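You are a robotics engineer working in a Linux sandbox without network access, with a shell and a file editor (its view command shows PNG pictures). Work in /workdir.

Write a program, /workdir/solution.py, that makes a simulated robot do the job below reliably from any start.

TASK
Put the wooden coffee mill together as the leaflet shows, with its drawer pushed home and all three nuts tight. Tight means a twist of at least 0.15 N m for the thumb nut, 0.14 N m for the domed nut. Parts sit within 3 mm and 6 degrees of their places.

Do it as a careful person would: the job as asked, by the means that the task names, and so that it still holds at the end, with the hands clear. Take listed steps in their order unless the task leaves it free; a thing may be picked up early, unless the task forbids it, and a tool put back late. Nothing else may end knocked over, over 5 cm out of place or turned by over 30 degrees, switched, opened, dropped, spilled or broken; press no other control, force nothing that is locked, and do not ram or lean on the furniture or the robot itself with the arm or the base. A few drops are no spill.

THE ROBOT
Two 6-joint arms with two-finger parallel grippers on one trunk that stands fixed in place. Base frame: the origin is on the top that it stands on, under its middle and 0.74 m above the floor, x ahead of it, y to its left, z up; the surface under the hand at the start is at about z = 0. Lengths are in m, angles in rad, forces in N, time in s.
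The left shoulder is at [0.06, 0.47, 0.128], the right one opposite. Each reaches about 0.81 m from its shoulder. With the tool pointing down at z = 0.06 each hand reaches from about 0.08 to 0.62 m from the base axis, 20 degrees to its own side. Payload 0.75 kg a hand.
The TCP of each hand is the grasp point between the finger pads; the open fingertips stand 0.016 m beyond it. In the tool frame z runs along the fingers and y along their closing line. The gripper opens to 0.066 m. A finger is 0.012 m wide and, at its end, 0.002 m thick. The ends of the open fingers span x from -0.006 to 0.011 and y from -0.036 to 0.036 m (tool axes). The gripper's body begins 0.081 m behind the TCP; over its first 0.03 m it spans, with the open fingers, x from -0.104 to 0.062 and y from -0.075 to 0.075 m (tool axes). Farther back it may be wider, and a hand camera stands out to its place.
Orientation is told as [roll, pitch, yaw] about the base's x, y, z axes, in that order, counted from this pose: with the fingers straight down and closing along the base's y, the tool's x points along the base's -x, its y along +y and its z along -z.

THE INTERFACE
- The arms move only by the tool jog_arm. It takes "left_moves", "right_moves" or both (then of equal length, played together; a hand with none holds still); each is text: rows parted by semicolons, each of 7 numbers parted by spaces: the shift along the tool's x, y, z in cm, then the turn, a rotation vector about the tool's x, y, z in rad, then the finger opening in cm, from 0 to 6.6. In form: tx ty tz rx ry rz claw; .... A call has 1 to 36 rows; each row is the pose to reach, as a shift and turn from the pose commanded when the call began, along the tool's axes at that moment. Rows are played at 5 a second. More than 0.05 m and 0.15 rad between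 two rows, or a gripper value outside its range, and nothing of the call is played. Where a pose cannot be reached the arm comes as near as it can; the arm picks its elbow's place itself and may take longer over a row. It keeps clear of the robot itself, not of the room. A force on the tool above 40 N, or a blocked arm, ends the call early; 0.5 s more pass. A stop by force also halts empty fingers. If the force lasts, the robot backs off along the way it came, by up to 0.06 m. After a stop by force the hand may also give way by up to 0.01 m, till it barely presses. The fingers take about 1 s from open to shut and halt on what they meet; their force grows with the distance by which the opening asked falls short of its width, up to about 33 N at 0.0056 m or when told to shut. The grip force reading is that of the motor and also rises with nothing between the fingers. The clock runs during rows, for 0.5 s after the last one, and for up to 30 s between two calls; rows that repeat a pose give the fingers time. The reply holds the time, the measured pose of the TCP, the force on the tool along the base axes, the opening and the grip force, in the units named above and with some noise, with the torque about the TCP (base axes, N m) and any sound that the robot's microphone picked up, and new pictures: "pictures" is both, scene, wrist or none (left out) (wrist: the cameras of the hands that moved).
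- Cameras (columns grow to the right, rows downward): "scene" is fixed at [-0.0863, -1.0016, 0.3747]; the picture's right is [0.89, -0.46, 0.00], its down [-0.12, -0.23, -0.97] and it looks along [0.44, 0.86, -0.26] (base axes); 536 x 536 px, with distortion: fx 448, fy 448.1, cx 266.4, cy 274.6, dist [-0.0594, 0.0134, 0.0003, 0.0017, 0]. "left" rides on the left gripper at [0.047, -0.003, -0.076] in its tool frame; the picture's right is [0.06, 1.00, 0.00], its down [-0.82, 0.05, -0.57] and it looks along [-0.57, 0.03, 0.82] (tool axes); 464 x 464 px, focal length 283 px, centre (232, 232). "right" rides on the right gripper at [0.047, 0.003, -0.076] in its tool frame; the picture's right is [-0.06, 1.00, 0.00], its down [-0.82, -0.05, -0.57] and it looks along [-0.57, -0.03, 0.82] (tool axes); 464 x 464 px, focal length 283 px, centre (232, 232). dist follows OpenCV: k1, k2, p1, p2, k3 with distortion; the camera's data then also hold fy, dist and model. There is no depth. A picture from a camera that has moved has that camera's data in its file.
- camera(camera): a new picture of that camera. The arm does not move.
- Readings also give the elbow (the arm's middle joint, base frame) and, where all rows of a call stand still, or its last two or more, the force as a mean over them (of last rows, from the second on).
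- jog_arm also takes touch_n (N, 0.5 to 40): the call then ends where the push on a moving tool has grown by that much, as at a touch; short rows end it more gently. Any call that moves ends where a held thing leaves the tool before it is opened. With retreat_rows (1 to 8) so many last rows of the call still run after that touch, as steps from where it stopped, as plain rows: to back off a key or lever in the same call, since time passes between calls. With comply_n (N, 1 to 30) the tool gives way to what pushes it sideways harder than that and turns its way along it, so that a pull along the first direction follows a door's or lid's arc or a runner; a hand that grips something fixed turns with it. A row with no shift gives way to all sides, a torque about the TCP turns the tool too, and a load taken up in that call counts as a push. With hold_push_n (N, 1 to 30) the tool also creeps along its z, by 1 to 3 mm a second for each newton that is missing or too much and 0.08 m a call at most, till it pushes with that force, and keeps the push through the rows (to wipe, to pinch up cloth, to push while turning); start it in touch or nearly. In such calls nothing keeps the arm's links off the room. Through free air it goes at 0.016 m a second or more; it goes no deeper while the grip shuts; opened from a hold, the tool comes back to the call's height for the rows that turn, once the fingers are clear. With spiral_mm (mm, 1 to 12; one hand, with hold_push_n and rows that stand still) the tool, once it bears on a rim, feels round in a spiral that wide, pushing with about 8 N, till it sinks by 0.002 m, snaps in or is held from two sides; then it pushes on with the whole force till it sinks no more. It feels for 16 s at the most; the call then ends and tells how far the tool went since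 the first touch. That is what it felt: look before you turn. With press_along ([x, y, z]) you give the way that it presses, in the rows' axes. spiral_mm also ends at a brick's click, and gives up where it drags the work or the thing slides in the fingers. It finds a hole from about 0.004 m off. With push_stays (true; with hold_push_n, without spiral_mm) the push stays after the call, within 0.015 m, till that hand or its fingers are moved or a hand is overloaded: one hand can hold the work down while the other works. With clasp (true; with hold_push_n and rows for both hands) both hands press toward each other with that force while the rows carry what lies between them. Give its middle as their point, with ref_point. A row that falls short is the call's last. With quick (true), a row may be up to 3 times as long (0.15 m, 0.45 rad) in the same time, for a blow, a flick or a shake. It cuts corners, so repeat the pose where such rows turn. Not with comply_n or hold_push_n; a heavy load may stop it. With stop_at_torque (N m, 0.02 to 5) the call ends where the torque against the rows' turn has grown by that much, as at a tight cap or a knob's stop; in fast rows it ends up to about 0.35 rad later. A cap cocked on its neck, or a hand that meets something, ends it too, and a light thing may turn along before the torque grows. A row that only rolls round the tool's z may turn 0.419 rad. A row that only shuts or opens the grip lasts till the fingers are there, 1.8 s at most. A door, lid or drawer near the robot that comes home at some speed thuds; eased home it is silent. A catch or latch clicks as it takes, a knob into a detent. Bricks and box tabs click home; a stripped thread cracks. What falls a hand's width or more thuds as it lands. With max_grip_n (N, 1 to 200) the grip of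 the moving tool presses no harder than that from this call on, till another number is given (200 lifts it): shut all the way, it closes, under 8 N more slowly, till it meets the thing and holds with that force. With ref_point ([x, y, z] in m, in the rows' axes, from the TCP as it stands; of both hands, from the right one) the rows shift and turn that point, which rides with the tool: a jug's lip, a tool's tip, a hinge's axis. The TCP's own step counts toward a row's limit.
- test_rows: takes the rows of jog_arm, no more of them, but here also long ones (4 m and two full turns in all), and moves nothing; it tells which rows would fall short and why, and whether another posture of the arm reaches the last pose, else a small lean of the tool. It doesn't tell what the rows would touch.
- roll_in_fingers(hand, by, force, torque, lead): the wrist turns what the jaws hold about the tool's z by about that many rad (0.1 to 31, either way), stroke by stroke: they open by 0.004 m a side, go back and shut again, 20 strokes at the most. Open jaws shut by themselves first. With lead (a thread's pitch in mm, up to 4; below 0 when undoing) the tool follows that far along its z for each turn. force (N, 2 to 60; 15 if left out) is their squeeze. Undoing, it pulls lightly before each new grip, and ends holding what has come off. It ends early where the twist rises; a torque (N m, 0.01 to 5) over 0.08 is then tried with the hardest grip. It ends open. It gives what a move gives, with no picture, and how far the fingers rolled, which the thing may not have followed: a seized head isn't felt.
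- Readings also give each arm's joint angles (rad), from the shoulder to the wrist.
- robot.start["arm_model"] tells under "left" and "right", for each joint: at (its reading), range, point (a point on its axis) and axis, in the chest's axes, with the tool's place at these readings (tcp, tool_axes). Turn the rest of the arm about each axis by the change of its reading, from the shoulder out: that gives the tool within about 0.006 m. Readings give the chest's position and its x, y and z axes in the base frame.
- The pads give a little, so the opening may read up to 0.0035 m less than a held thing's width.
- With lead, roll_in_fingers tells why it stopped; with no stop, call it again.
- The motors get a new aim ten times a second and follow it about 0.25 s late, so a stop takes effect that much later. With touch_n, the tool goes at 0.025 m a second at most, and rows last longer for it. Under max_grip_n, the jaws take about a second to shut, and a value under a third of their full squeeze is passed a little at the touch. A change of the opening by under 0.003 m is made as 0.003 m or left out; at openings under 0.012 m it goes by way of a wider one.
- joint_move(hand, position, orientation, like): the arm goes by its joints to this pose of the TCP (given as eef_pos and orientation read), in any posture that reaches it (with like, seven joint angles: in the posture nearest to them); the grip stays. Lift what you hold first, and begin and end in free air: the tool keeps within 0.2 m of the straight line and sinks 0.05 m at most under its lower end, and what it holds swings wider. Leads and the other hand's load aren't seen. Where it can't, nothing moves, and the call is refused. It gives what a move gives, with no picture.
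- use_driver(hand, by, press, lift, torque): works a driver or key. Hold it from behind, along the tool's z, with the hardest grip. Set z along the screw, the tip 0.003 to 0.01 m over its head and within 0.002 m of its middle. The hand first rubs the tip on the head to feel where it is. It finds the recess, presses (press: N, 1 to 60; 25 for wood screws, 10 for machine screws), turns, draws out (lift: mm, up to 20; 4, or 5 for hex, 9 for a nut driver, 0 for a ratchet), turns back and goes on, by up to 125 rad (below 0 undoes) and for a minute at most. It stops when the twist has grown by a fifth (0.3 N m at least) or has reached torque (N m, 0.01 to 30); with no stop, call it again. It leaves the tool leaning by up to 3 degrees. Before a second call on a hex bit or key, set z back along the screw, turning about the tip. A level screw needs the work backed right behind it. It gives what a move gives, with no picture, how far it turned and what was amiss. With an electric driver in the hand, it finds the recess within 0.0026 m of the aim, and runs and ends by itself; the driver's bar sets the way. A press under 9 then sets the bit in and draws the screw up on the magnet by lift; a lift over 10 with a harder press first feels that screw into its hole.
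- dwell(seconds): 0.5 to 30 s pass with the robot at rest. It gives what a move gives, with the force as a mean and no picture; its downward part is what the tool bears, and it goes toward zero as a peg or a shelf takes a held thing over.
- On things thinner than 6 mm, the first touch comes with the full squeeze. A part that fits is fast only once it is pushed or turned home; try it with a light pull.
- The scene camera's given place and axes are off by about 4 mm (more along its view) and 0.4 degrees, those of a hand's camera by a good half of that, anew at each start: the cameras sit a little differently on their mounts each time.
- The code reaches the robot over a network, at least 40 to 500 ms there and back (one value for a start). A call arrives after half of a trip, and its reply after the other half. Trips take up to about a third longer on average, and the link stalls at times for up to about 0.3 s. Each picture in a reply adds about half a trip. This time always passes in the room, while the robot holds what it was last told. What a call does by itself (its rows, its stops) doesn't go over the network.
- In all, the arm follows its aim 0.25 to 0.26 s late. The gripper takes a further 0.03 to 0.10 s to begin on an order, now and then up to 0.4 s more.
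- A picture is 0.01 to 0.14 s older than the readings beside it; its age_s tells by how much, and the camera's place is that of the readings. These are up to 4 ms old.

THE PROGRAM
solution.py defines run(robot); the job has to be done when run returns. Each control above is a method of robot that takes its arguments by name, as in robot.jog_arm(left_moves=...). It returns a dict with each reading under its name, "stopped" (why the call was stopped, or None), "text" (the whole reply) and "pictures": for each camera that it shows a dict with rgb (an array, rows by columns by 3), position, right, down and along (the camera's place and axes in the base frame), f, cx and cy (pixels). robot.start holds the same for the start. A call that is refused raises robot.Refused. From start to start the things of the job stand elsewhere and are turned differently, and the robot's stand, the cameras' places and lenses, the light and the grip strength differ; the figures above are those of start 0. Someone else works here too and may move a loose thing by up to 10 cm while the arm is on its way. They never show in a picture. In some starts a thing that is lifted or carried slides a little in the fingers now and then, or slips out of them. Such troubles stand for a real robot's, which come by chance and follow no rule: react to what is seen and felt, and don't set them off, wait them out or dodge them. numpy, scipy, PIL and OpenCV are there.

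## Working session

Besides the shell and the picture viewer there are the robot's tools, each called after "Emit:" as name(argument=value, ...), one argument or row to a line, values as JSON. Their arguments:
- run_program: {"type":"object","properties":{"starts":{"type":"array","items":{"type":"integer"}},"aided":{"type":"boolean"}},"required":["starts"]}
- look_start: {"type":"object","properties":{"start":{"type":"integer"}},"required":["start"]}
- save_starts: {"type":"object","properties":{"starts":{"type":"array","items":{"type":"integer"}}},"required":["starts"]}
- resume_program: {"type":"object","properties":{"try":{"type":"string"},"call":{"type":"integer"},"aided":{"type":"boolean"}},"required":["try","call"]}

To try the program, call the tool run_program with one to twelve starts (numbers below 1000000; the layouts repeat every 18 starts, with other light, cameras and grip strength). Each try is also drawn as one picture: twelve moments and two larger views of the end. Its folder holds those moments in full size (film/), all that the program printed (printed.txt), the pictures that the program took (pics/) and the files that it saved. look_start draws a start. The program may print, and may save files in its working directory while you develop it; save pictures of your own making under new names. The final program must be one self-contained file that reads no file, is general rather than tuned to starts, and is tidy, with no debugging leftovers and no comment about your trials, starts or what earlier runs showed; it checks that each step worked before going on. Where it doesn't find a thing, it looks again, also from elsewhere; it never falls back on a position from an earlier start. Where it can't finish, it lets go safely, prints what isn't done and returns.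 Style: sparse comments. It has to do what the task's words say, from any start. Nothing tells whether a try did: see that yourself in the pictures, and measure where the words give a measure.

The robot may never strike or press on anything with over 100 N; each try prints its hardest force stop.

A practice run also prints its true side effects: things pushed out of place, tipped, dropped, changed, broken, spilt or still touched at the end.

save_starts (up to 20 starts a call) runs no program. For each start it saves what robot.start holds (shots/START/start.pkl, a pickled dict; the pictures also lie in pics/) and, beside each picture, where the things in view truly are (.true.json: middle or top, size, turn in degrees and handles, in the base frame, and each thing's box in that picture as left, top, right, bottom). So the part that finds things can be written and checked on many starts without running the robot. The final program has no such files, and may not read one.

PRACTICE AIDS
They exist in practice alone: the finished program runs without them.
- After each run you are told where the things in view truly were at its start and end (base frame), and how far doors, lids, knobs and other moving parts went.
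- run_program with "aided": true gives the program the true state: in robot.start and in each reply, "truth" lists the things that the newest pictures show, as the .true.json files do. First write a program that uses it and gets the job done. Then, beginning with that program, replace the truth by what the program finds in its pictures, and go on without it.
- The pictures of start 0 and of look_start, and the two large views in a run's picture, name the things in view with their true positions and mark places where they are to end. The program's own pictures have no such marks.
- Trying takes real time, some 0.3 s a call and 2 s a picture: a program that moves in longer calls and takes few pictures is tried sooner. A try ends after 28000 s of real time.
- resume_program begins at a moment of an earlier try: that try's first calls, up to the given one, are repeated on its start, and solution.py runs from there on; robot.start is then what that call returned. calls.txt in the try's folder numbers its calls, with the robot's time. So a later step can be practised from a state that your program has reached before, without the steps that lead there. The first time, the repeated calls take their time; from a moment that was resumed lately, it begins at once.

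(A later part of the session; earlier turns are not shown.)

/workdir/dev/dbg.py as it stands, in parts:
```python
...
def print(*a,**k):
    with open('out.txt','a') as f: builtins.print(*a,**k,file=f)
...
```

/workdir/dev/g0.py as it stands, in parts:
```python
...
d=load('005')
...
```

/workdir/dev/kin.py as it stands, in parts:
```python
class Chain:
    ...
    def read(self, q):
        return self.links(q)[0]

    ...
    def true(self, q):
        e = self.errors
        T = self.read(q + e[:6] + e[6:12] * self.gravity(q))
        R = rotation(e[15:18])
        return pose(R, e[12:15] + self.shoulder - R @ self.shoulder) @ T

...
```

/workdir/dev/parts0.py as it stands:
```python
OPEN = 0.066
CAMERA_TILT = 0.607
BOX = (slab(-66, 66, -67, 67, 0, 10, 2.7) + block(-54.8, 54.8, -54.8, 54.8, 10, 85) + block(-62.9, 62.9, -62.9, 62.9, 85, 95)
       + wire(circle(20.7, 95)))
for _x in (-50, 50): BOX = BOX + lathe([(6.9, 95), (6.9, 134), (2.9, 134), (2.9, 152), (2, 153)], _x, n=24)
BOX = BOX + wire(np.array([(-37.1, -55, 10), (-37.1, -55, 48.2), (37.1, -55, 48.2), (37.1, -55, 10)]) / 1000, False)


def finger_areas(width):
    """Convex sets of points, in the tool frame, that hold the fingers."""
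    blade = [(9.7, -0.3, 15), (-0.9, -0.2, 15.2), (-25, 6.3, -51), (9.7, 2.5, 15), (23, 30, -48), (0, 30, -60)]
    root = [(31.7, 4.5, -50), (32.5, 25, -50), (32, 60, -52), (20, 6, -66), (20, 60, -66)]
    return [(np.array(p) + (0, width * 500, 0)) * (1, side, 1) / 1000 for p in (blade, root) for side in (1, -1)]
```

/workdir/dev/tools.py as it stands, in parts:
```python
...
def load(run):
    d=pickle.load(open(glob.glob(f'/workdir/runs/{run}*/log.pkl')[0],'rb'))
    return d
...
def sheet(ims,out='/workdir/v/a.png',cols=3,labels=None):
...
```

```bash
cd /workdir/dev; cat dbg.py e3.py tools.py g0.py; cat h5.py
```

```text
import pickle, time
np.set_printoptions(precision=4,suppress=True,linewidth=200)
import builtins
def print(*a,**k):
    with open('out.txt','a') as f: builtins.print(*a,**k,file=f)
LOG=[]; VIEWS=[]; TAG=['']
class Spy:
    def __init__(s, robot): s._r=robot; s.start=robot.start; s.Refused=robot.Refused; s.n=0; s.last=robot.start
    def __getattr__(s,k):
        f=getattr(s._r,k)
        def g(**kw):
            a=f(**kw); s.n+=1
            if 'truth' in a: s.last=a
            extra=[l for l in a['text'].split('\n') if not l.startswith(('left_','right_','time_s','chest','truth'))and 'allow a turn' not in l]
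            if (extra and k!='camera') or a['stopped']: print('  [%d] %s NOTE'%(s.n,k), a['stopped'], extra)
            LOG.append((k,kw,{x:y for x,y in a.items() if x!='pictures'}))
            return a
        return g
def truth(reply):
    T={}
    for t in reply['truth']: T[t['name'] if t['name'] not in T else t['name']+'2']=t
    return T
def tpose(t): return spin(np.radians(t['yaw']), (t['centre'][0],t['centre'][1],t['foot_top_z'][0]))
_look=Arm.look
def look(self,*a,**k):
    v=_look(self,*a,**k)
    VIEWS.append(dict(n=self.name,tag=TAG[0],call=self.robot.n,rgb=v.rgb,f=v.f,q=v.q,width=v.width,T=v.T,tool=v.tool,mount=self.mount,truth=self.robot.last.get('truth')))
    return v
Arm.look=look
def dump(robot,**more): pickle.dump(dict(start=robot.start,log=LOG,views=VIEWS,**more), open('log.pkl','wb'))
def run(robot):
    robot=Spy(robot); T=truth(robot.start)
    l,r=Arm(robot,'left'),Arm(robot,'right'); cal=Calibration([l,r])
    park={a:tool_pose((0.3,0.3*a.side,0.25),-0.5*a.side) for a in (l,r)}
    l.move(park[l])
    B=spin(0,(0.245,-0.04,0)); mark=None; LAGS=[]
    try:
      for arm in (r,l):
        TAG[0]='box'
        for dyaw,tilt,dist in ((0,0.85,0.3),(0.7,0.65,0.26),(1.4,0.6,0.24),(0,0.45,0.22),(-0.7,0.65,0.24),(-1.3,0.6,0.23),(-0.8,1.1,0.25),(0,1.2,0.27),(0.6,1.1,0.26),(0,0.7,0.2)):
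            c=B[:3,3]+(0,0,0.1)
            G=arm.aimed(c,arm.bearing(c)-arm.side*dyaw,tilt,dist)
            if arm.line(G) is None: print('skip',dyaw,tilt); continue
            arm.move(G,hold=2); v=arm.look(); t0=time.time()
            if mark is None:
                cands=search(v,BOX,spin(-np.pi/2,(0.245,-0.04,0)),0.13,np.radians(np.arange(-60,61,7.5)),keep=5)
                S=spread_of(cal.doubt(arm,v.q,B[:3,3])+np.diag([0.003,0.003,0,0,0,0.06])**2)
                fits=[fit([v],BOX,c[1],S,reaches=(8,6,4,2.5)) for c in cands]
                print([(round(c[0],2),round(f.score,2)) for c,f in zip(cands,fits)])
                F=max(fits,key=lambda f:f.score); mark=cal.new_mark(spin(yaw_of(F.T),(*F.T[:2,3],0)))
            else:
                D=cal.doubt(arm,v.q,B[:3,3]); rad=3*np.sqrt(D[0,0]+D[1,1])+0.005
                cands=search(v,BOX,B,min(rad,0.07),(-0.1,0,0.1) if rad>0.03 else (0,),keep=3)
                S=spread_of(4*D+np.diag([0.003,0.003,0.003,0.02,0.02,0.03])**2)
                F=max([fit([v],BOX,c[1],S,reaches=(8,6,4,2.5)) for c in cands],key=lambda f:f.score)
            F=fit([v],BOX,F.T,freedom(F.T,(10,10,10),(5,5,5)),reaches=(3,2.5))
            cal.add(arm,v,F,mark); cal.solve(); 
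            print(arm.name,dyaw,tilt,'score %.2f'%F.score,F.count,'pred err',(difference(F.T,B)*1000).round(1),'misfit %.1f'%cal.misfit[-1],'%.1fs'%(time.time()-t0)); B=cal.marks[mark]
        print(arm.chain.errors, np.round(cal.misfit,1))
        arm.move(park[arm]); TAG[0]='fingers'
        arm.move(tool_pose((0.3,0.3*arm.side,0.22),-0.5*arm.side,-0.2))
        for g in (0.066,0.045,0.025,0.012):
            arm.grip(g); arm.look()
        arm.grip(OPEN); arm.move(park[arm])
        G=arm.chain.read(arm.q); arm.note(robot.joint_move(hand=arm.name,position=list(G[:3,3]),orientation=list(Rot.from_matrix(G[:3,:3]@DOWN).as_euler('xyz'))))
        arm.aim=arm.chain.solve(G,arm.q,arm.chain.read)[0]; rng=np.random.default_rng(2)
        for k in range(12):
            p=[(0.25,0.03*arm.side,0.22),(0.28,0.3*arm.side,0.19 if arm is l else 0.1),(0.36,0.25*arm.side,0.2)][k//4]+rng.uniform(-1,1,3)*(0.04,0.03,0.01)
            G=tool_pose(p,arm.bearing(p)+rng.normal()*0.3,rng.uniform(0,0.5))
            if arm.line(G) is None: continue
            if k%4==0: arm.move(shift(0,0,0.22-arm.T[2,3])@arm.T,learn=0); arm.move(shift(0,0,0.22-G[2,3])@G,learn=0)
            arm.move(G,learn=0); q=arm.q
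            for i in range(2):
                dq=rng.choice([-1,1],6)*np.array([0.02,0.02,0.03,0.03,0.03,0.03])
                arm.follow([arm.q,q-dq,q-dq,q],learn=0); LAGS.append((arm.name,arm.q,arm.aim-arm.q,np.sign(dq),arm.chain.gravity(arm.q)))
        arm.move(park[arm])
      print(B[:3,3],np.degrees(yaw_of(B)))
      if PARTS:
        def shots(arm,name,c,specs):
            TAG[0]=name
            for yaw,tilt,dist in specs:
                G=arm.aimed(c,yaw,tilt,dist); up=shift(0,0,max(0,SAFE[arm.name]-G[2,3]))@G
                if not arm.can_reach(G): print('skip',name,yaw,tilt); continue
                try:
                    arm.move(shift(0,0,max(0,SAFE[arm.name]-arm.T[2,3]))@arm.T); arm.move(up); arm.move(G,hold=2); arm.look()
                except Trouble as e: print(e)
        SAFE={'right':0.1,'left':0.18}
        C=lambda n:np.array(T[n]['centre'])
        shots(r,'thumb nut',C('thumb nut'),[(0.5,0.6,0.135),(1.2,1.1,0.18),(0.3,0.2,0.135)])
        shots(r,'domed nut',C('domed nut'),[(0.5,0.6,0.14),(1.7,1.1,0.18),(0.3,0.2,0.14)])
        shots(r,'notched collar',C('notched collar'),[(0.0,0.6,0.135),(0.4,1.1,0.18),(0.3,0.2,0.135)])
        shots(r,'mill crank',C('mill crank'),[(0,0.6,0.18),(0.0,1.15,0.2),(1.57,0.6,0.17),(0.3,0.2,0.17),(0.8,1.0,0.19)])
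        shots(r,'shaft bridge',C('shaft bridge'),[(0,0.6,0.18),(1.57,0.6,0.15),(1.2,1.0,0.18),(0.1,1.0,0.24)])
        r.move(shift(0,0,0.08)@r.T); r.move(park[r])
        shots(l,'burr ring',C('burr ring'),[(0,0.6,0.15),(-0.9,1.1,0.2),(-0.3,0.15,0.15),(-1.4,1.1,0.19)])
        shots(l,'grounds drawer',C('grounds drawer'),[(0,0.6,0.19),(-1.2,0.6,0.19),(-0.5,1.05,0.22),(-1.4,1.1,0.2),(-0.3,0.15,0.19),(-2.2,0.7,0.19)])
        shots(l,'brass hopper',C('brass hopper'),[(-0.9,0.6,0.16),(-0.3,1.1,0.2),(-0.9,0.2,0.16),(-0.9,1.15,0.21)])
        shots(l,'burr shaft',C('burr shaft'),[(-0.7,1.1,0.19),(-0.2,1.25,0.2),(-0.7,0.7,0.23),(-1.2,1.25,0.22)])
    finally:
        dump(robot,errors={a.name:a.chain.errors for a in (l,r)},box=B,lags=LAGS,sightings=[(a.name,q,s,w,m) for a,q,s,w,m in cal.sightings])
PARTS=False
import pickle, glob, json, sys
from PIL import Image, ImageDraw
for _f in ('geo','kin','vis'): exec(open(f'/workdir/dev/{_f}.py').read())
np.set_printoptions(precision=4,suppress=True,linewidth=200)
def cam_pose(c): 
    return pose(Rot.from_matrix(np.array([c['right'],c['down'],c['along']]).T).as_matrix(), c['position'])
def load(run):
    d=pickle.load(open(glob.glob(f'/workdir/runs/{run}*/log.pkl')[0],'rb'))
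    return d
def truth(reply):
    T={}
    for t in reply['truth']: T[t['name'] if t['name'] not in T else t['name']+'2']=t
    return T
def tpose(t): return spin(np.radians(t['yaw']), (t['centre'][0],t['centre'][1],t['foot_top_z'][0]))
def draw(view, items, scale=2, crop=None, others=(), rot=True, pad=25, gain=1):
    im=cv2.resize(np.clip(view.rgb*float(gain),0,255).astype(np.uint8),None,fx=scale,fy=scale,interpolation=cv2.INTER_CUBIC)
    allp=[]
    for k,(shape,T) in enumerate(items):
        P,uv,n=view.trace(apply(T,shape.points),*view.samples(shape,T,list(others)+[it for j,it in enumerate(items) if j!=k],spacing=5/scale))
        allp.append(uv)
        for u in (uv+0.5)*scale-0.5:
            a,b=int(round(u[0])),int(round(u[1])); im[b:b+1,a:a+1]=[(0,255,0),(0,255,255),(255,0,255),(255,255,255)][k%4]
    if crop=='auto':
        uv=np.vstack(allp); lo=np.maximum(uv.min(0)-pad,0).astype(int); hi=(uv.max(0)+pad).astype(int); crop=(lo[0],lo[1],hi[0],hi[1])
    if crop is not None: im=im[crop[1]*scale:crop[3]*scale,crop[0]*scale:crop[2]*scale]
    return im[::-1,::-1] if rot else im
def sheet(ims,out='/workdir/v/a.png',cols=3,labels=None):
    rows=[ims[i:i+cols] for i in range(0,len(ims),cols)]
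    W=max(sum(i.shape[1] for i in r) for r in rows); H=sum(max(i.shape[0] for i in r) for r in rows)
    M=np.zeros((H,W,3),np.uint8); y=0; k=0
    for r in rows:
        x=0
        for i in r:
            M[y:y+i.shape[0],x:x+i.shape[1]]=i
            if labels: cv2.putText(M,str(labels[k]),(x+3,y+14),0,0.5,(0,255,0),1)
            x+=i.shape[1]; k+=1
        y+=max(i.shape[0] for i in r)
    Image.fromarray(M).save(out)
def finger_mask(view):
    g=cv2.GaussianBlur(view.rgb,(0,0),1).astype(int)
    m=np.zeros(g.shape[:2],np.uint8)
    cv2.fillPoly(m,[np.array([(0,215),(138,165),(152,215),(50,464),(0,464)]),np.array([(464,215),(325,165),(312,215),(410,464),(464,464)])],1)
    view.covered=m
def shift_search(view, shape, T, reach=40, others=()):
    P,uv,n=view.trace(apply(T,shape.points),*view.samples(shape,T,others,spacing=4))
    gx=cv2.Sobel(view.image,cv2.CV_32F,1,0,ksize=3)/8; gy=cv2.Sobel(view.image,cv2.CV_32F,0,1,ksize=3)/8
    maps=[]
    for k in range(8):
        a=k*np.pi/8; g=np.linalg.norm(gx*np.cos(a)+gy*np.sin(a),axis=2); h=np.linalg.norm(-gx*np.sin(a)+gy*np.cos(a),axis=2)
        g=np.maximum(g-h,0); g=g*g/(g*g+60); g[view.covered>0]=0.1
        maps.append(np.pad(cv2.GaussianBlur(cv2.dilate(g,np.ones((3,3))),(0,0),1.5),reach))
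    b=np.round(np.arctan2(n[:,1],n[:,0])/(np.pi/8)).astype(int)%8
    S=np.zeros((2*reach+1,2*reach+1))
    for (u,v),k in zip(np.round(uv).astype(int),b): S+=maps[k][v:v+2*reach+1,u:u+2*reach+1]
    dv,du=np.array(np.unravel_index(S.argmax(),S.shape))-reach
    return np.array([du,dv]),S.max()/len(uv)
def align_cam(view, shape, T, reach=40):
    # turn the camera so that the shape lies on the picture
    best=None; T0=view.T
    for roll in (0,-0.04,0.04):
        view.T=T0@pose(rotation((0,0,roll)))
        d,s=shift_search(view,shape,T,reach)
        if best is None or s>best[0]: best=(s,view.T@pose(rotation((d[1]/view.f,-d[0]/view.f,0))))
    view.T=best[1]
    return best[0]
def bundle(build, p, free, obs, reaches=(6,6,4,4,3,3,2.5,2.5), psig=3.0, verbose=True):
    """obs: list of dict(view, T, spread, others). Fits free parameters and each pose."""
    p=dict(p); p0=dict(p)
    for o in obs: o.setdefault('prior',o['T']); o.setdefault('x',np.zeros(o['spread'].shape[1]))
    for reach in reaches:
        S=build(p); dP=[]
        for k in free:
            q=dict(p); q[k]+=0.05; dP.append((build(q).points-S.points)/0.05)
        rows=[]
        for o in obs:
            v=o['view']; T=o['T']; ends,t=v.samples(S,T,o.get('others',()),spacing=2)
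            P,uv,n=v.trace(apply(T,S.points),ends,t)
            if len(P)==0: rows.append(None); continue
            J=v.jacobian(P,n,T[:3,3])
            Jp=np.array([((d[ends[:,0]]*(1-t[:,None])+d[ends[:,1]]*t[:,None])@T[:3,:3].T*J[:,:3]).sum(1) for d in dP]).T.reshape(len(P),len(free))
            rows.append((*v.edges(uv,n,reach),J@o['spread'],Jp))
        dp=np.zeros(len(free)); dx=[np.zeros(len(o['x'])) for o in obs]
        for sigma in np.geomspace(reach*0.6,max(0.6,reach*0.2),6):
            A=np.eye(len(free))/psig**2; b=-np.array([p[k]-p0[k] for k in free])/psig**2; back=[]
            for o,r,d in zip(obs,rows,dx):
                if r is None: back.append(None); continue
                tg,w=pick_edges(r[0],r[1],r[2]@d+r[3]@dp,sigma); w=w/(4*sigma**2)
                Hx=np.linalg.inv((r[2].T*w)@r[2]+np.eye(len(d))); Hxp=(r[2].T*w)@r[3]; bx=(r[2].T*w)@tg-o['x']
                A+=(r[3].T*w)@r[3]-Hxp.T@Hx@Hxp; b+=(r[3].T*w)@tg-Hxp.T@Hx@bx; back.append((Hx,Hxp,bx))
                o['score']=(w*4*sigma**2).mean()
            dp=np.linalg.solve(A,b)
            dx=[d if k is None else k[0]@(k[2]-k[1]@dp) for k,d in zip(back,dx)]
        for k,d in zip(free,dp): p[k]+=d
        for o,d in zip(obs,dx): o['x']=o['x']+d; o['T']=moved(o['prior'],o['spread']@o['x'])
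    sd=np.sqrt(np.diag(np.linalg.inv(A)))
    if verbose: print(', '.join(f'{k}={p[k]:.2f}({s:.2f})' for k,s in zip(free,sd)), '| scores', np.round([o.get('score',0) for o in obs],2))
    return p
exec(open('/workdir/dev/tools.py').read())
exec(open('/workdir/dev/parts0.py').read())
d=load('005')
def mk(i,d=d):
    r=d['views'][i]; v=View(dict(rgb=r['rgb'],f=r['f'],cx=232,cy=232),r['T']); v.cover(finger_areas(r['width']),inv(r['mount'])); v.i=i; return v
T0=truth(d['start']); G=d['box']@inv(tpose(T0['mill box']))
def guess(name,i): 
    return G@tpose(truth({'truth':d['views'][i]['truth']}).get(name,T0[name]))
def obs_for(name,idx,shape,turn=0,T=None,rad=0.02):
    O=[]
    for i in idx:
        v=mk(i); Tg=guess(name,i) if T is None else T
        c=search(v,shape,Tg,rad,keep=1)[0]
        O.append(dict(view=v,T=c[1],spread=freedom(c[1],(3,3,0.7),(0.3,0.3,turn))))
    return O
def show(O,S,scale=5,cols=4,gain=1,pad=12,plain=True):
    ims=[draw(o['view'],[(S,o['T'])],scale,'auto',gain=gain,pad=pad) for o in O]
    sheet(ims,cols=cols)
    for o in O: print(o['view'].i,(o['T'][:3,3]*1000).round(1),np.degrees(yaw_of(o['T'])).round(1))
exec(open('/workdir/dev/tools.py').read())
def finger_wires(p,w):
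    s=None
    for sg in (1,-1):
        def P(*names): return np.array([(p[n+'x'],sg*(w*500+p[n+'y']),p[n+'z']) for n in names])/1000
        t=wire(P('A','B','F'),False)+wire(P('G','H'),False)+wire(P('D','C','E'),False)
        s=t if s is None else s+t
    return s
p=dict(Ax=9.7,Ay=-.3,Az=14.8,Bx=-.87,By=-.23,Bz=15.2,Fx=-22.7,Fy=5.8,Fz=-45,Gx=8,Gy=2.77,Gz=17,Hx=16.7,Hy=20.1,Hz=-25,Cx=2.6,Cy=1.69,Cz=-2.14,Dx=-13.9,Dy=6.2,Dz=-48,Ex=4.93,Ey=3.88,Ez=-17)
groups=[]
for r in ['005_start1']+[x[5:] for x in sorted(glob.glob('runs/008*'))]:
    d=load(r)
    for h in ('left','right'):
        vs=[v for v in d['views'] if v['tag']=='fingers' and v['n']==h]
        V=[View(dict(rgb=v['rgb'],f=v['f'],cx=232,cy=232),v['mount']) for v in vs]
        groups.append(dict(V=V,w=[v['width'] for v in vs],x=np.zeros(6),e=d['errors'][h][18:],name=r+h[0],c=vs[0]['mount'][:3,3]))
free=[k for k in p if k not in ('Fz','Hz','Dz','Ez','Gz')]; p0=dict(p)
sig=np.array([1.3,1.0,1.5,3,3,3])/1000
for reach in (12,10,8,6,5,4,3,3,2.5):
    rows=[]
    for g in groups:
        R=[]
        for v,w in zip(g['V'],g['w']):
            if 'T0' not in vars(v): v.T0=v.T
            v.T=moved(v.T0,g['x']*sig)
            S=finger_wires(p,w); dP=[(finger_wires({**p,k:p[k]+0.05},w).points-S.points)/0.05 for k in free]
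            ends,t=v.samples(S,np.eye(4),spacing=3); P,uv,n=v.trace(S.points,ends,t); J=v.jacobian(P,n,v.T[:3,3])
            Jp=np.array([((q[ends[:,0]]*(1-t[:,None])+q[ends[:,1]]*t[:,None])*J[:,:3]).sum(1) for q in dP]).T
            R.append((*v.edges(uv,n,reach),-J*sig,Jp))
        rows.append([np.vstack(a) for a in zip(*R)])
    dp=np.zeros(len(free)); dx=[np.zeros(6) for g in groups]
    for sigma in np.geomspace(reach*0.6,max(0.6,reach*0.2),6):
        A=np.eye(len(free))/9; b=-np.array([p[k]-p0[k] for k in free])/9; back=[]
        for g,r,d in zip(groups,rows,dx):
            tg,w=pick_edges(r[0],r[1],r[2]@d+r[3]@dp,sigma); g['score']=w.mean(); w=w/(4*sigma**2)/4
            Hx=np.linalg.inv((r[2].T*w)@r[2]+np.eye(6)); Hxp=(r[2].T*w)@r[3]; bx=(r[2].T*w)@tg-g['x']
            A+=(r[3].T*w)@r[3]-Hxp.T@Hx@Hxp; b+=(r[3].T*w)@tg-Hxp.T@Hx@bx; back.append((Hx,Hxp,bx)); g['sd']=np.sqrt(np.diag(Hx))*sig
        dp=np.linalg.solve(A,b); dx=[k[0]@(k[2]-k[1]@dp) for k in back]
    for k,d in zip(free,dp): p[k]+=d
    for g,d in zip(groups,dx): g['x']=g['x']+d
print({k:round(float(v),2) for k,v in p.items()}); print(np.sqrt(np.diag(np.linalg.inv(A))).round(2))
np.set_printoptions(precision=1,suppress=True,linewidth=250,formatter={'float':lambda v:'%5.1f'%v})
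for g in groups: print('%-14s'%g['name'],'kin',g['e']*1000,'delta',g['x']*sig*1000,'sd',g['sd']*1000,'%.2f'%g['score'])
g=groups[3]; sheet([draw(g['V'][i],[(finger_wires(p,g['w'][i]),np.eye(4))],2,(0,140,464,464),rot=False,gain=2) for i in (0,2)],cols=2)
```

View /workdir/start0/pics/000_scene.png

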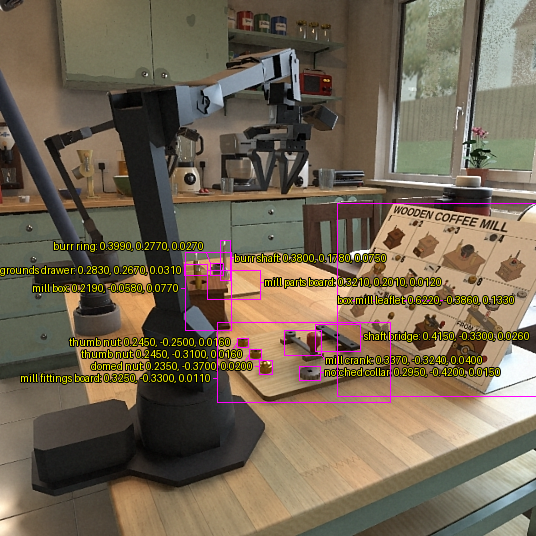

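```bash
cd /workdir; cat b; cat dev/check.py; ls runs runs/009* shots/0 shots/0/pics; cat shots/0/pics/*scene*.true.json | head -80; ls v
```

```text
#!/bin/bash
cd /workdir; for f in "$@"; do cat dev/$f.py; done > solution.py; python3 dev/check.py
import symtable,builtins,sys
src=open('/workdir/solution.py').read(); top=symtable.symtable(src,'solution.py','exec')
known={s.get_name() for s in top.get_symbols() if s.is_assigned() or s.is_imported() or s.is_namespace()}|set(dir(builtins))
def walk(t):
    for s in t.get_symbols():
        if s.is_referenced() and s.is_global() and s.get_name() not in known: print('UNDEFINED',s.get_name(),'in',t.get_name())
    for c in t.get_children(): walk(c)
walk(top); exec(compile(src,'solution.py','exec'),{'__name__':'x'}); print('ok',src.count('\n'),'lines')
runs:
002_start0
003_start13
004_start1
005_start1
006_start1
007_start0
007_start10
007_start2
007_start3
007_start6
007_start8
008_start0
008_start10
008_start2
008_start6
009_start2

runs/009_start2:
calls.txt
film
film.png
log.pkl
out.txt
pics
printed.txt
solution.py

shots/0:
pics
start.pkl

shots/0/pics:
000_left.json
000_left.png
000_left.true.json
000_right.json
000_right.png
000_right.true.json
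000_scene.json
000_scene.png
000_scene.true.json
{"time_s": 0.0, "things": [{"name": "mill box", "centre": [0.219, -0.058, 0.077], "size": [0.132, 0.134, 0.153], "yaw": -106.0, "tilt": 0, "foot_top_z": [0.0, 0.153], "box": [185, 252, 231, 330]}, {"name": "grounds drawer", "centre": [0.283, 0.267, 0.031], "size": [0.086, 0.126, 0.042], "yaw": -92.0, "tilt": 0, "foot_top_z": [0.01, 0.052], "box": [184, 264, 207, 275]}, {"name": "burr ring", "centre": [0.399, 0.277, 0.027], "size": [0.054, 0.054, 0.034], "yaw": -92.0, "tilt": 0, "foot_top_z": [0.01, 0.044], "box": [210, 263, 223, 275]}, {"name": "burr shaft", "centre": [0.38, 0.178, 0.075], "size": [0.028, 0.028, 0.126], "yaw": -92.0, "tilt": 0, "foot_top_z": [0.012, 0.138], "box": [220, 240, 230, 280]}, {"name": "shaft bridge", "centre": [0.415, -0.33, 0.026], "size": [0.122, 0.022, 0.007], "yaw": -90.0, "tilt": 0, "foot_top_z": [0.022, 0.029], "box": [315, 324, 360, 351]}, {"name": "notched collar", "centre": [0.295, -0.42, 0.015], "size": [0.035, 0.035, 0.009], "yaw": -90.0, "tilt": 0, "foot_top_z": [0.01, 0.019], "box": [299, 366, 320, 380]}, {"name": "mill crank", "centre": [0.337, -0.324, 0.04], "size": [0.109, 0.026, 0.04], "yaw": -90.0, "tilt": 0, "foot_top_z": [0.02, 0.06], "box": [284, 330, 321, 355]}, {"name": "domed nut", "centre": [0.235, -0.37, 0.02], "size": [0.022, 0.022, 0.019], "yaw": -90.0, "tilt": 0, "foot_top_z": [0.01, 0.029], "box": [259, 360, 272, 374]}, {"name": "thumb nut", "centre": [0.245, -0.25, 0.016], "size": [0.022, 0.022, 0.012], "yaw": -90.0, "tilt": 0, "foot_top_z": [0.01, 0.022], "box": [237, 338, 248, 347]}, {"name": "thumb nut", "centre": [0.245, -0.31, 0.016], "size": [0.022, 0.022, 0.012], "yaw": -90.0, "tilt": 0, "foot_top_z": [0.01, 0.022], "box": [249, 349, 261, 359]}, {"name": "mill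 fittings board", "centre": [0.325, -0.33, 0.011], "size": [0.24, 0.26, 0.022], "yaw": -90.0, "tilt": 0, "foot_top_z": [0.0, 0.022], "box": [217, 322, 390, 402]}, {"name": "box mill leaflet", "centre": [0.622, -0.386, 0.133], "size": [0.42, 0.193, 0.265], "yaw": -91.0, "tilt": 0, "foot_top_z": [0.0, 0.265], "box": [337, 203, 548, 396]}, {"name": "mill parts board", "centre": [0.321, 0.201, 0.012], "size": [0.26, 0.26, 0.024], "yaw": -92.0, "tilt": 0, "foot_top_z": [0.0, 0.024], "box": [207, 270, 260, 299]}]}a.png
m_left0.png
m_left1.png
m_right0.png
m_right1.png
m_scene0.png
m_scene1.png
```

```bash
cd /workdir; export OMP_NUM_THREADS=1; cat dev/u2.py; python3 - <<'E'
exec(open('/workdir/dev/g0.py').read())
for i,v in enumerate(d['views']): print(i,v['n'],v['tag'],end=' | ')
ims=[np.array(Image.open(f'shots/{s}/pics/000_{h}.png'))[::-1,::-1,:3] for s in (0,5,8) for h in ('left','right')]
sheet(ims,cols=4)
E
```

```text
exec(open('/workdir/dev/tools.py').read())
d=load('005')
idx=[int(a) for a in sys.argv[1:]]
sheet([d['views'][i]['rgb'][::-1,::-1] for i in idx],cols=4,labels=idx)
0 right box | 1 right box | 2 right box | 3 right box | 4 right box | 5 right box | 6 right box | 7 right box | 8 right box | 9 right box | 10 right fingers | 11 right fingers | 12 right fingers | 13 right fingers | 14 left box | 15 left box | 16 left box | 17 left box | 18 left box | 19 left box | 20 left box | 21 left box | 22 left box | 23 left box | 24 left fingers | 25 left fingers | 26 left fingers | 27 left fingers | 28 right thumb nut | 29 right thumb nut | 30 right thumb nut | 31 right domed nut | 32 right domed nut | 33 right domed nut | 34 right notched collar | 35 right notched collar | 36 right mill crank | 37 right mill crank | 38 right mill crank | 39 right mill crank | 40 right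 mill crank | 41 right shaft bridge | 42 right shaft bridge | 43 right shaft bridge | 44 right shaft bridge | 45 left burr ring | 46 left burr ring | 47 left burr ring | 48 left burr ring | 49 left grounds drawer | 50 left grounds drawer | 51 left grounds drawer | 52 left grounds drawer | 53 left grounds drawer | 54 left grounds drawer | 55 left brass hopper | 56 left brass hopper | 57 left brass hopper | 58 left brass hopper | 59 left burr shaft | 60 left burr shaft | 61 left burr shaft | 62 left burr shaft | 
```

View /workdir/v/a.png

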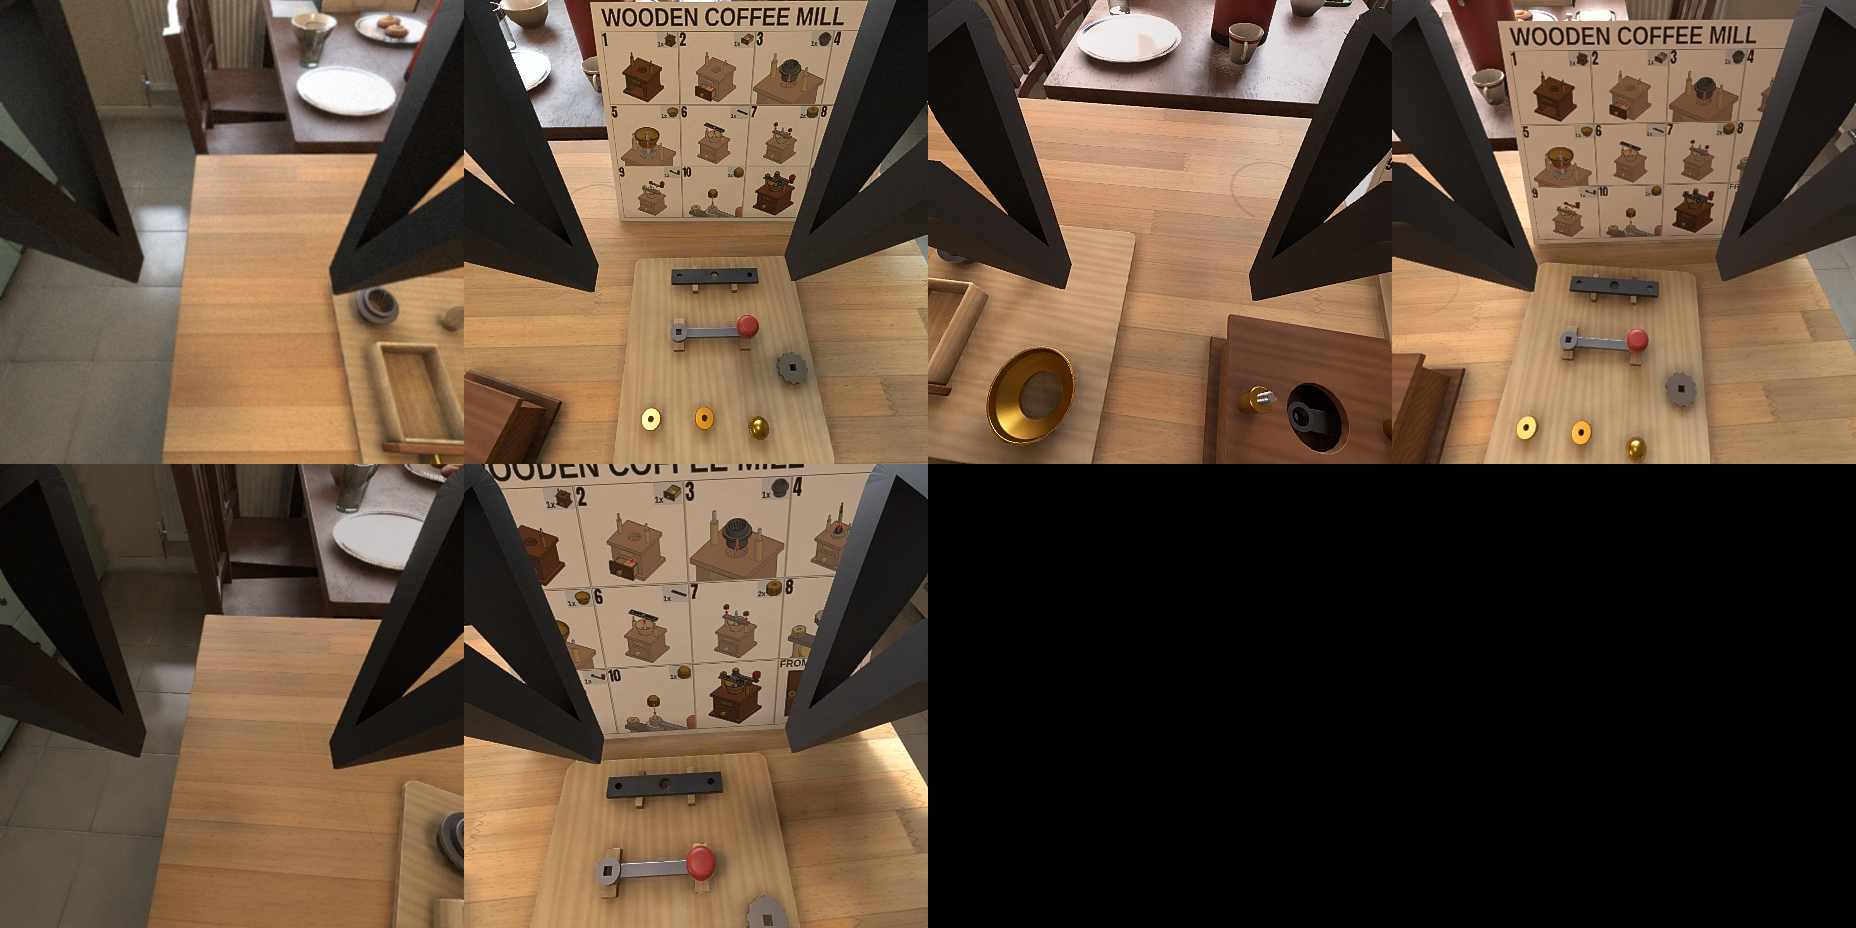

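```bash
cd /workdir; export OMP_NUM_THREADS=1; python3 - <<'E'
import json,glob,numpy as np
for s in range(18):
    T={}
    for f in glob.glob(f'shots/{s}/pics/*.true.json'):
        seen=set()
        for t in json.load(open(f))['things']:
            n=t['name']
            if n=='thumb nut': n+=str(round(t['centre'][1],2))
            T[n]=t
    g=lambda n:'(%4.0f %4.0f)'%(T[n]['centre'][0]*1000,T[n]['centre'][1]*1000) if n in T else '     -     '
    y=lambda n:'%4.0f'%T[n]['yaw'] if n in T else '  - '
    print('%2d'%s,'box',g('mill box'),y('mill box'),'dr',g('grounds drawer'),y('grounds drawer'),'ri',g('burr ring'),'sh',g('burr shaft'),'ho',g('brass hopper'),'| br',g('shaft bridge'),y('shaft bridge'),'cr',g('mill crank'),'co',g('notched collar'),'do',g('domed nut'),'th',*[g(n) for n in T if n.startswith('thumb')])
E
```

```text
 0 box ( 219  -58) -106 dr ( 283  267)  -92 ri ( 399  277) sh ( 380  178) ho      -      | br ( 415 -330)  -90 cr ( 337 -324) co ( 295 -420) do ( 235 -370) th ( 245 -250) ( 245 -310)
 1 box ( 231  -30) -102 dr ( 279  267)  -89 ri ( 395  285) sh ( 382  184) ho ( 253  132) | br ( 417 -333)  -89 cr ( 339 -327) co ( 298 -424) do ( 237 -375) th ( 246 -255) ( 246 -315)
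 2 box ( 267   27)  -93 dr ( 275  358)  -97 ri ( 392  359) sh ( 365  261) ho ( 230  228) | br ( 417 -299)  -87 cr ( 339 -296) co ( 302 -395) do ( 239 -348) th ( 243 -228) ( 246 -288)
 3 box ( 233  -46) -118 dr ( 274  339)  -88 ri ( 389  358) sh ( 378  258) ho ( 250  203) | br ( 415 -280)  -90 cr ( 337 -274) co ( 295 -370) do ( 235 -320) th ( 245 -200) ( 245 -260)
 4 box ( 227  -40)  -83 dr ( 275  270)  -85 ri ( 389  296) sh ( 383  195) ho ( 259  133) | br ( 415 -330)  -90 cr ( 337 -324) co ( 295 -420) do ( 235 -370) th ( 245 -250) ( 245 -310)
 5 box ( 259  -94)  -92 dr ( 280  267)  -90 ri ( 396  282) sh ( 381  182) ho ( 251  132) | br ( 413 -354)  -98 cr ( 336 -337) co ( 282 -427) do ( 229 -370) th ( 255 -252) ( 247 -312)
 6 box ( 256  -89)  -55 dr ( 276  276)  -92 ri ( 392  288) sh ( 375  188) ho ( 243  142) | br ( 417 -319)  -86 cr ( 338 -318) co ( 303 -417) do ( 240 -371) th ( 242 -250) ( 246 -310)
 7 box ( 220  -16) -119 dr ( 287  319)  -97 ri ( 404  319) sh ( 377  222) ho ( 242  188) | br ( 416 -290)  -93 cr ( 338 -279) co ( 291 -373) do ( 234 -320) th ( 251 -201) ( 247 -261)
 8 box ( 268 -110)  -74 dr ( 290  278) -109 ri ( 405  255) sh ( 358  165) ho ( 219  160) | br ( 415 -368)  -93 cr ( 338 -358) co ( 291 -453) do ( 234 -400) th ( 249 -281) ( 246 -341)
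 9 box ( 226  -77)  -65 dr ( 280  300)  -94 ri ( 397  307) sh ( 375  208) ho ( 241  168) | br ( 417 -332)  -82 cr ( 339 -337) co ( 311 -438) do ( 244 -397) th ( 237 -277) ( 246 -336)
10 box ( 265 -102) -121 dr ( 282  316) -107 ri ( 397  297) sh ( 354  205) ho ( 215  195) | br ( 418 -357)  -91 cr ( 340 -349) co ( 296 -445) do ( 237 -394) th ( 249 -274) ( 248 -334)
11 box ( 271  -33)  -71 dr ( 276  304)  -90 ri ( 392  319) sh ( 376  219) ho ( 246  169) | br ( 418 -334)  -86 cr ( 340 -334) co ( 305 -433) do ( 241 -387) th ( 243 -267) ( 247 -327)
12 box ( 227  -46)  -72 dr ( 273  272)  -90 ri ( 389  287) sh ( 374  187) ho      -      | br ( 415 -332)  -90 cr ( 337 -325) co ( 295 -421) do ( 235 -371) th ( 245 -251) ( 245 -311)
13 box ( 243  -61)  -63 dr ( 279  270)  -90 ri ( 395  285) sh ( 380  185) ho ( 249  135) | br ( 415 -330)  -90 cr ( 337 -324) co ( 295 -420) do ( 235 -370) th ( 245 -250) ( 245 -310)
14 box ( 231  -81)  -92 dr ( 271  313)  -95 ri ( 388  319) sh ( 365  221) ho ( 232  181) | br ( 415 -330)  -90 cr ( 337 -324) co ( 295 -420) do ( 235 -370) th ( 245 -250) ( 245 -310)
15 box ( 242  -41) -110 dr ( 277  272)  -95 ri ( 393  276) sh ( 369  178) ho ( 235  140) | br ( 417 -341)  -82 cr ( 339 -346) co ( 311 -447) do ( 245 -406) th ( 238 -286) ( 246 -345)
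16 box ( 259  -36) -116 dr ( 276  310)  -89 ri ( 392  328) sh ( 379  228) ho ( 250  175) | br ( 416 -307)  -97 cr ( 339 -291) co ( 286 -382) do ( 232 -325) th ( 257 -207) ( 250 -267)
17 box ( 231  -80)  -91 dr ( 273  285) -105 ri ( 388  270) sh ( 348  177) ho ( 210  162) | br ( 417 -329)  -80 cr ( 339 -335) co ( 314 -437) do ( 246 -398) th ( 236 -278) ( 246 -337)
```

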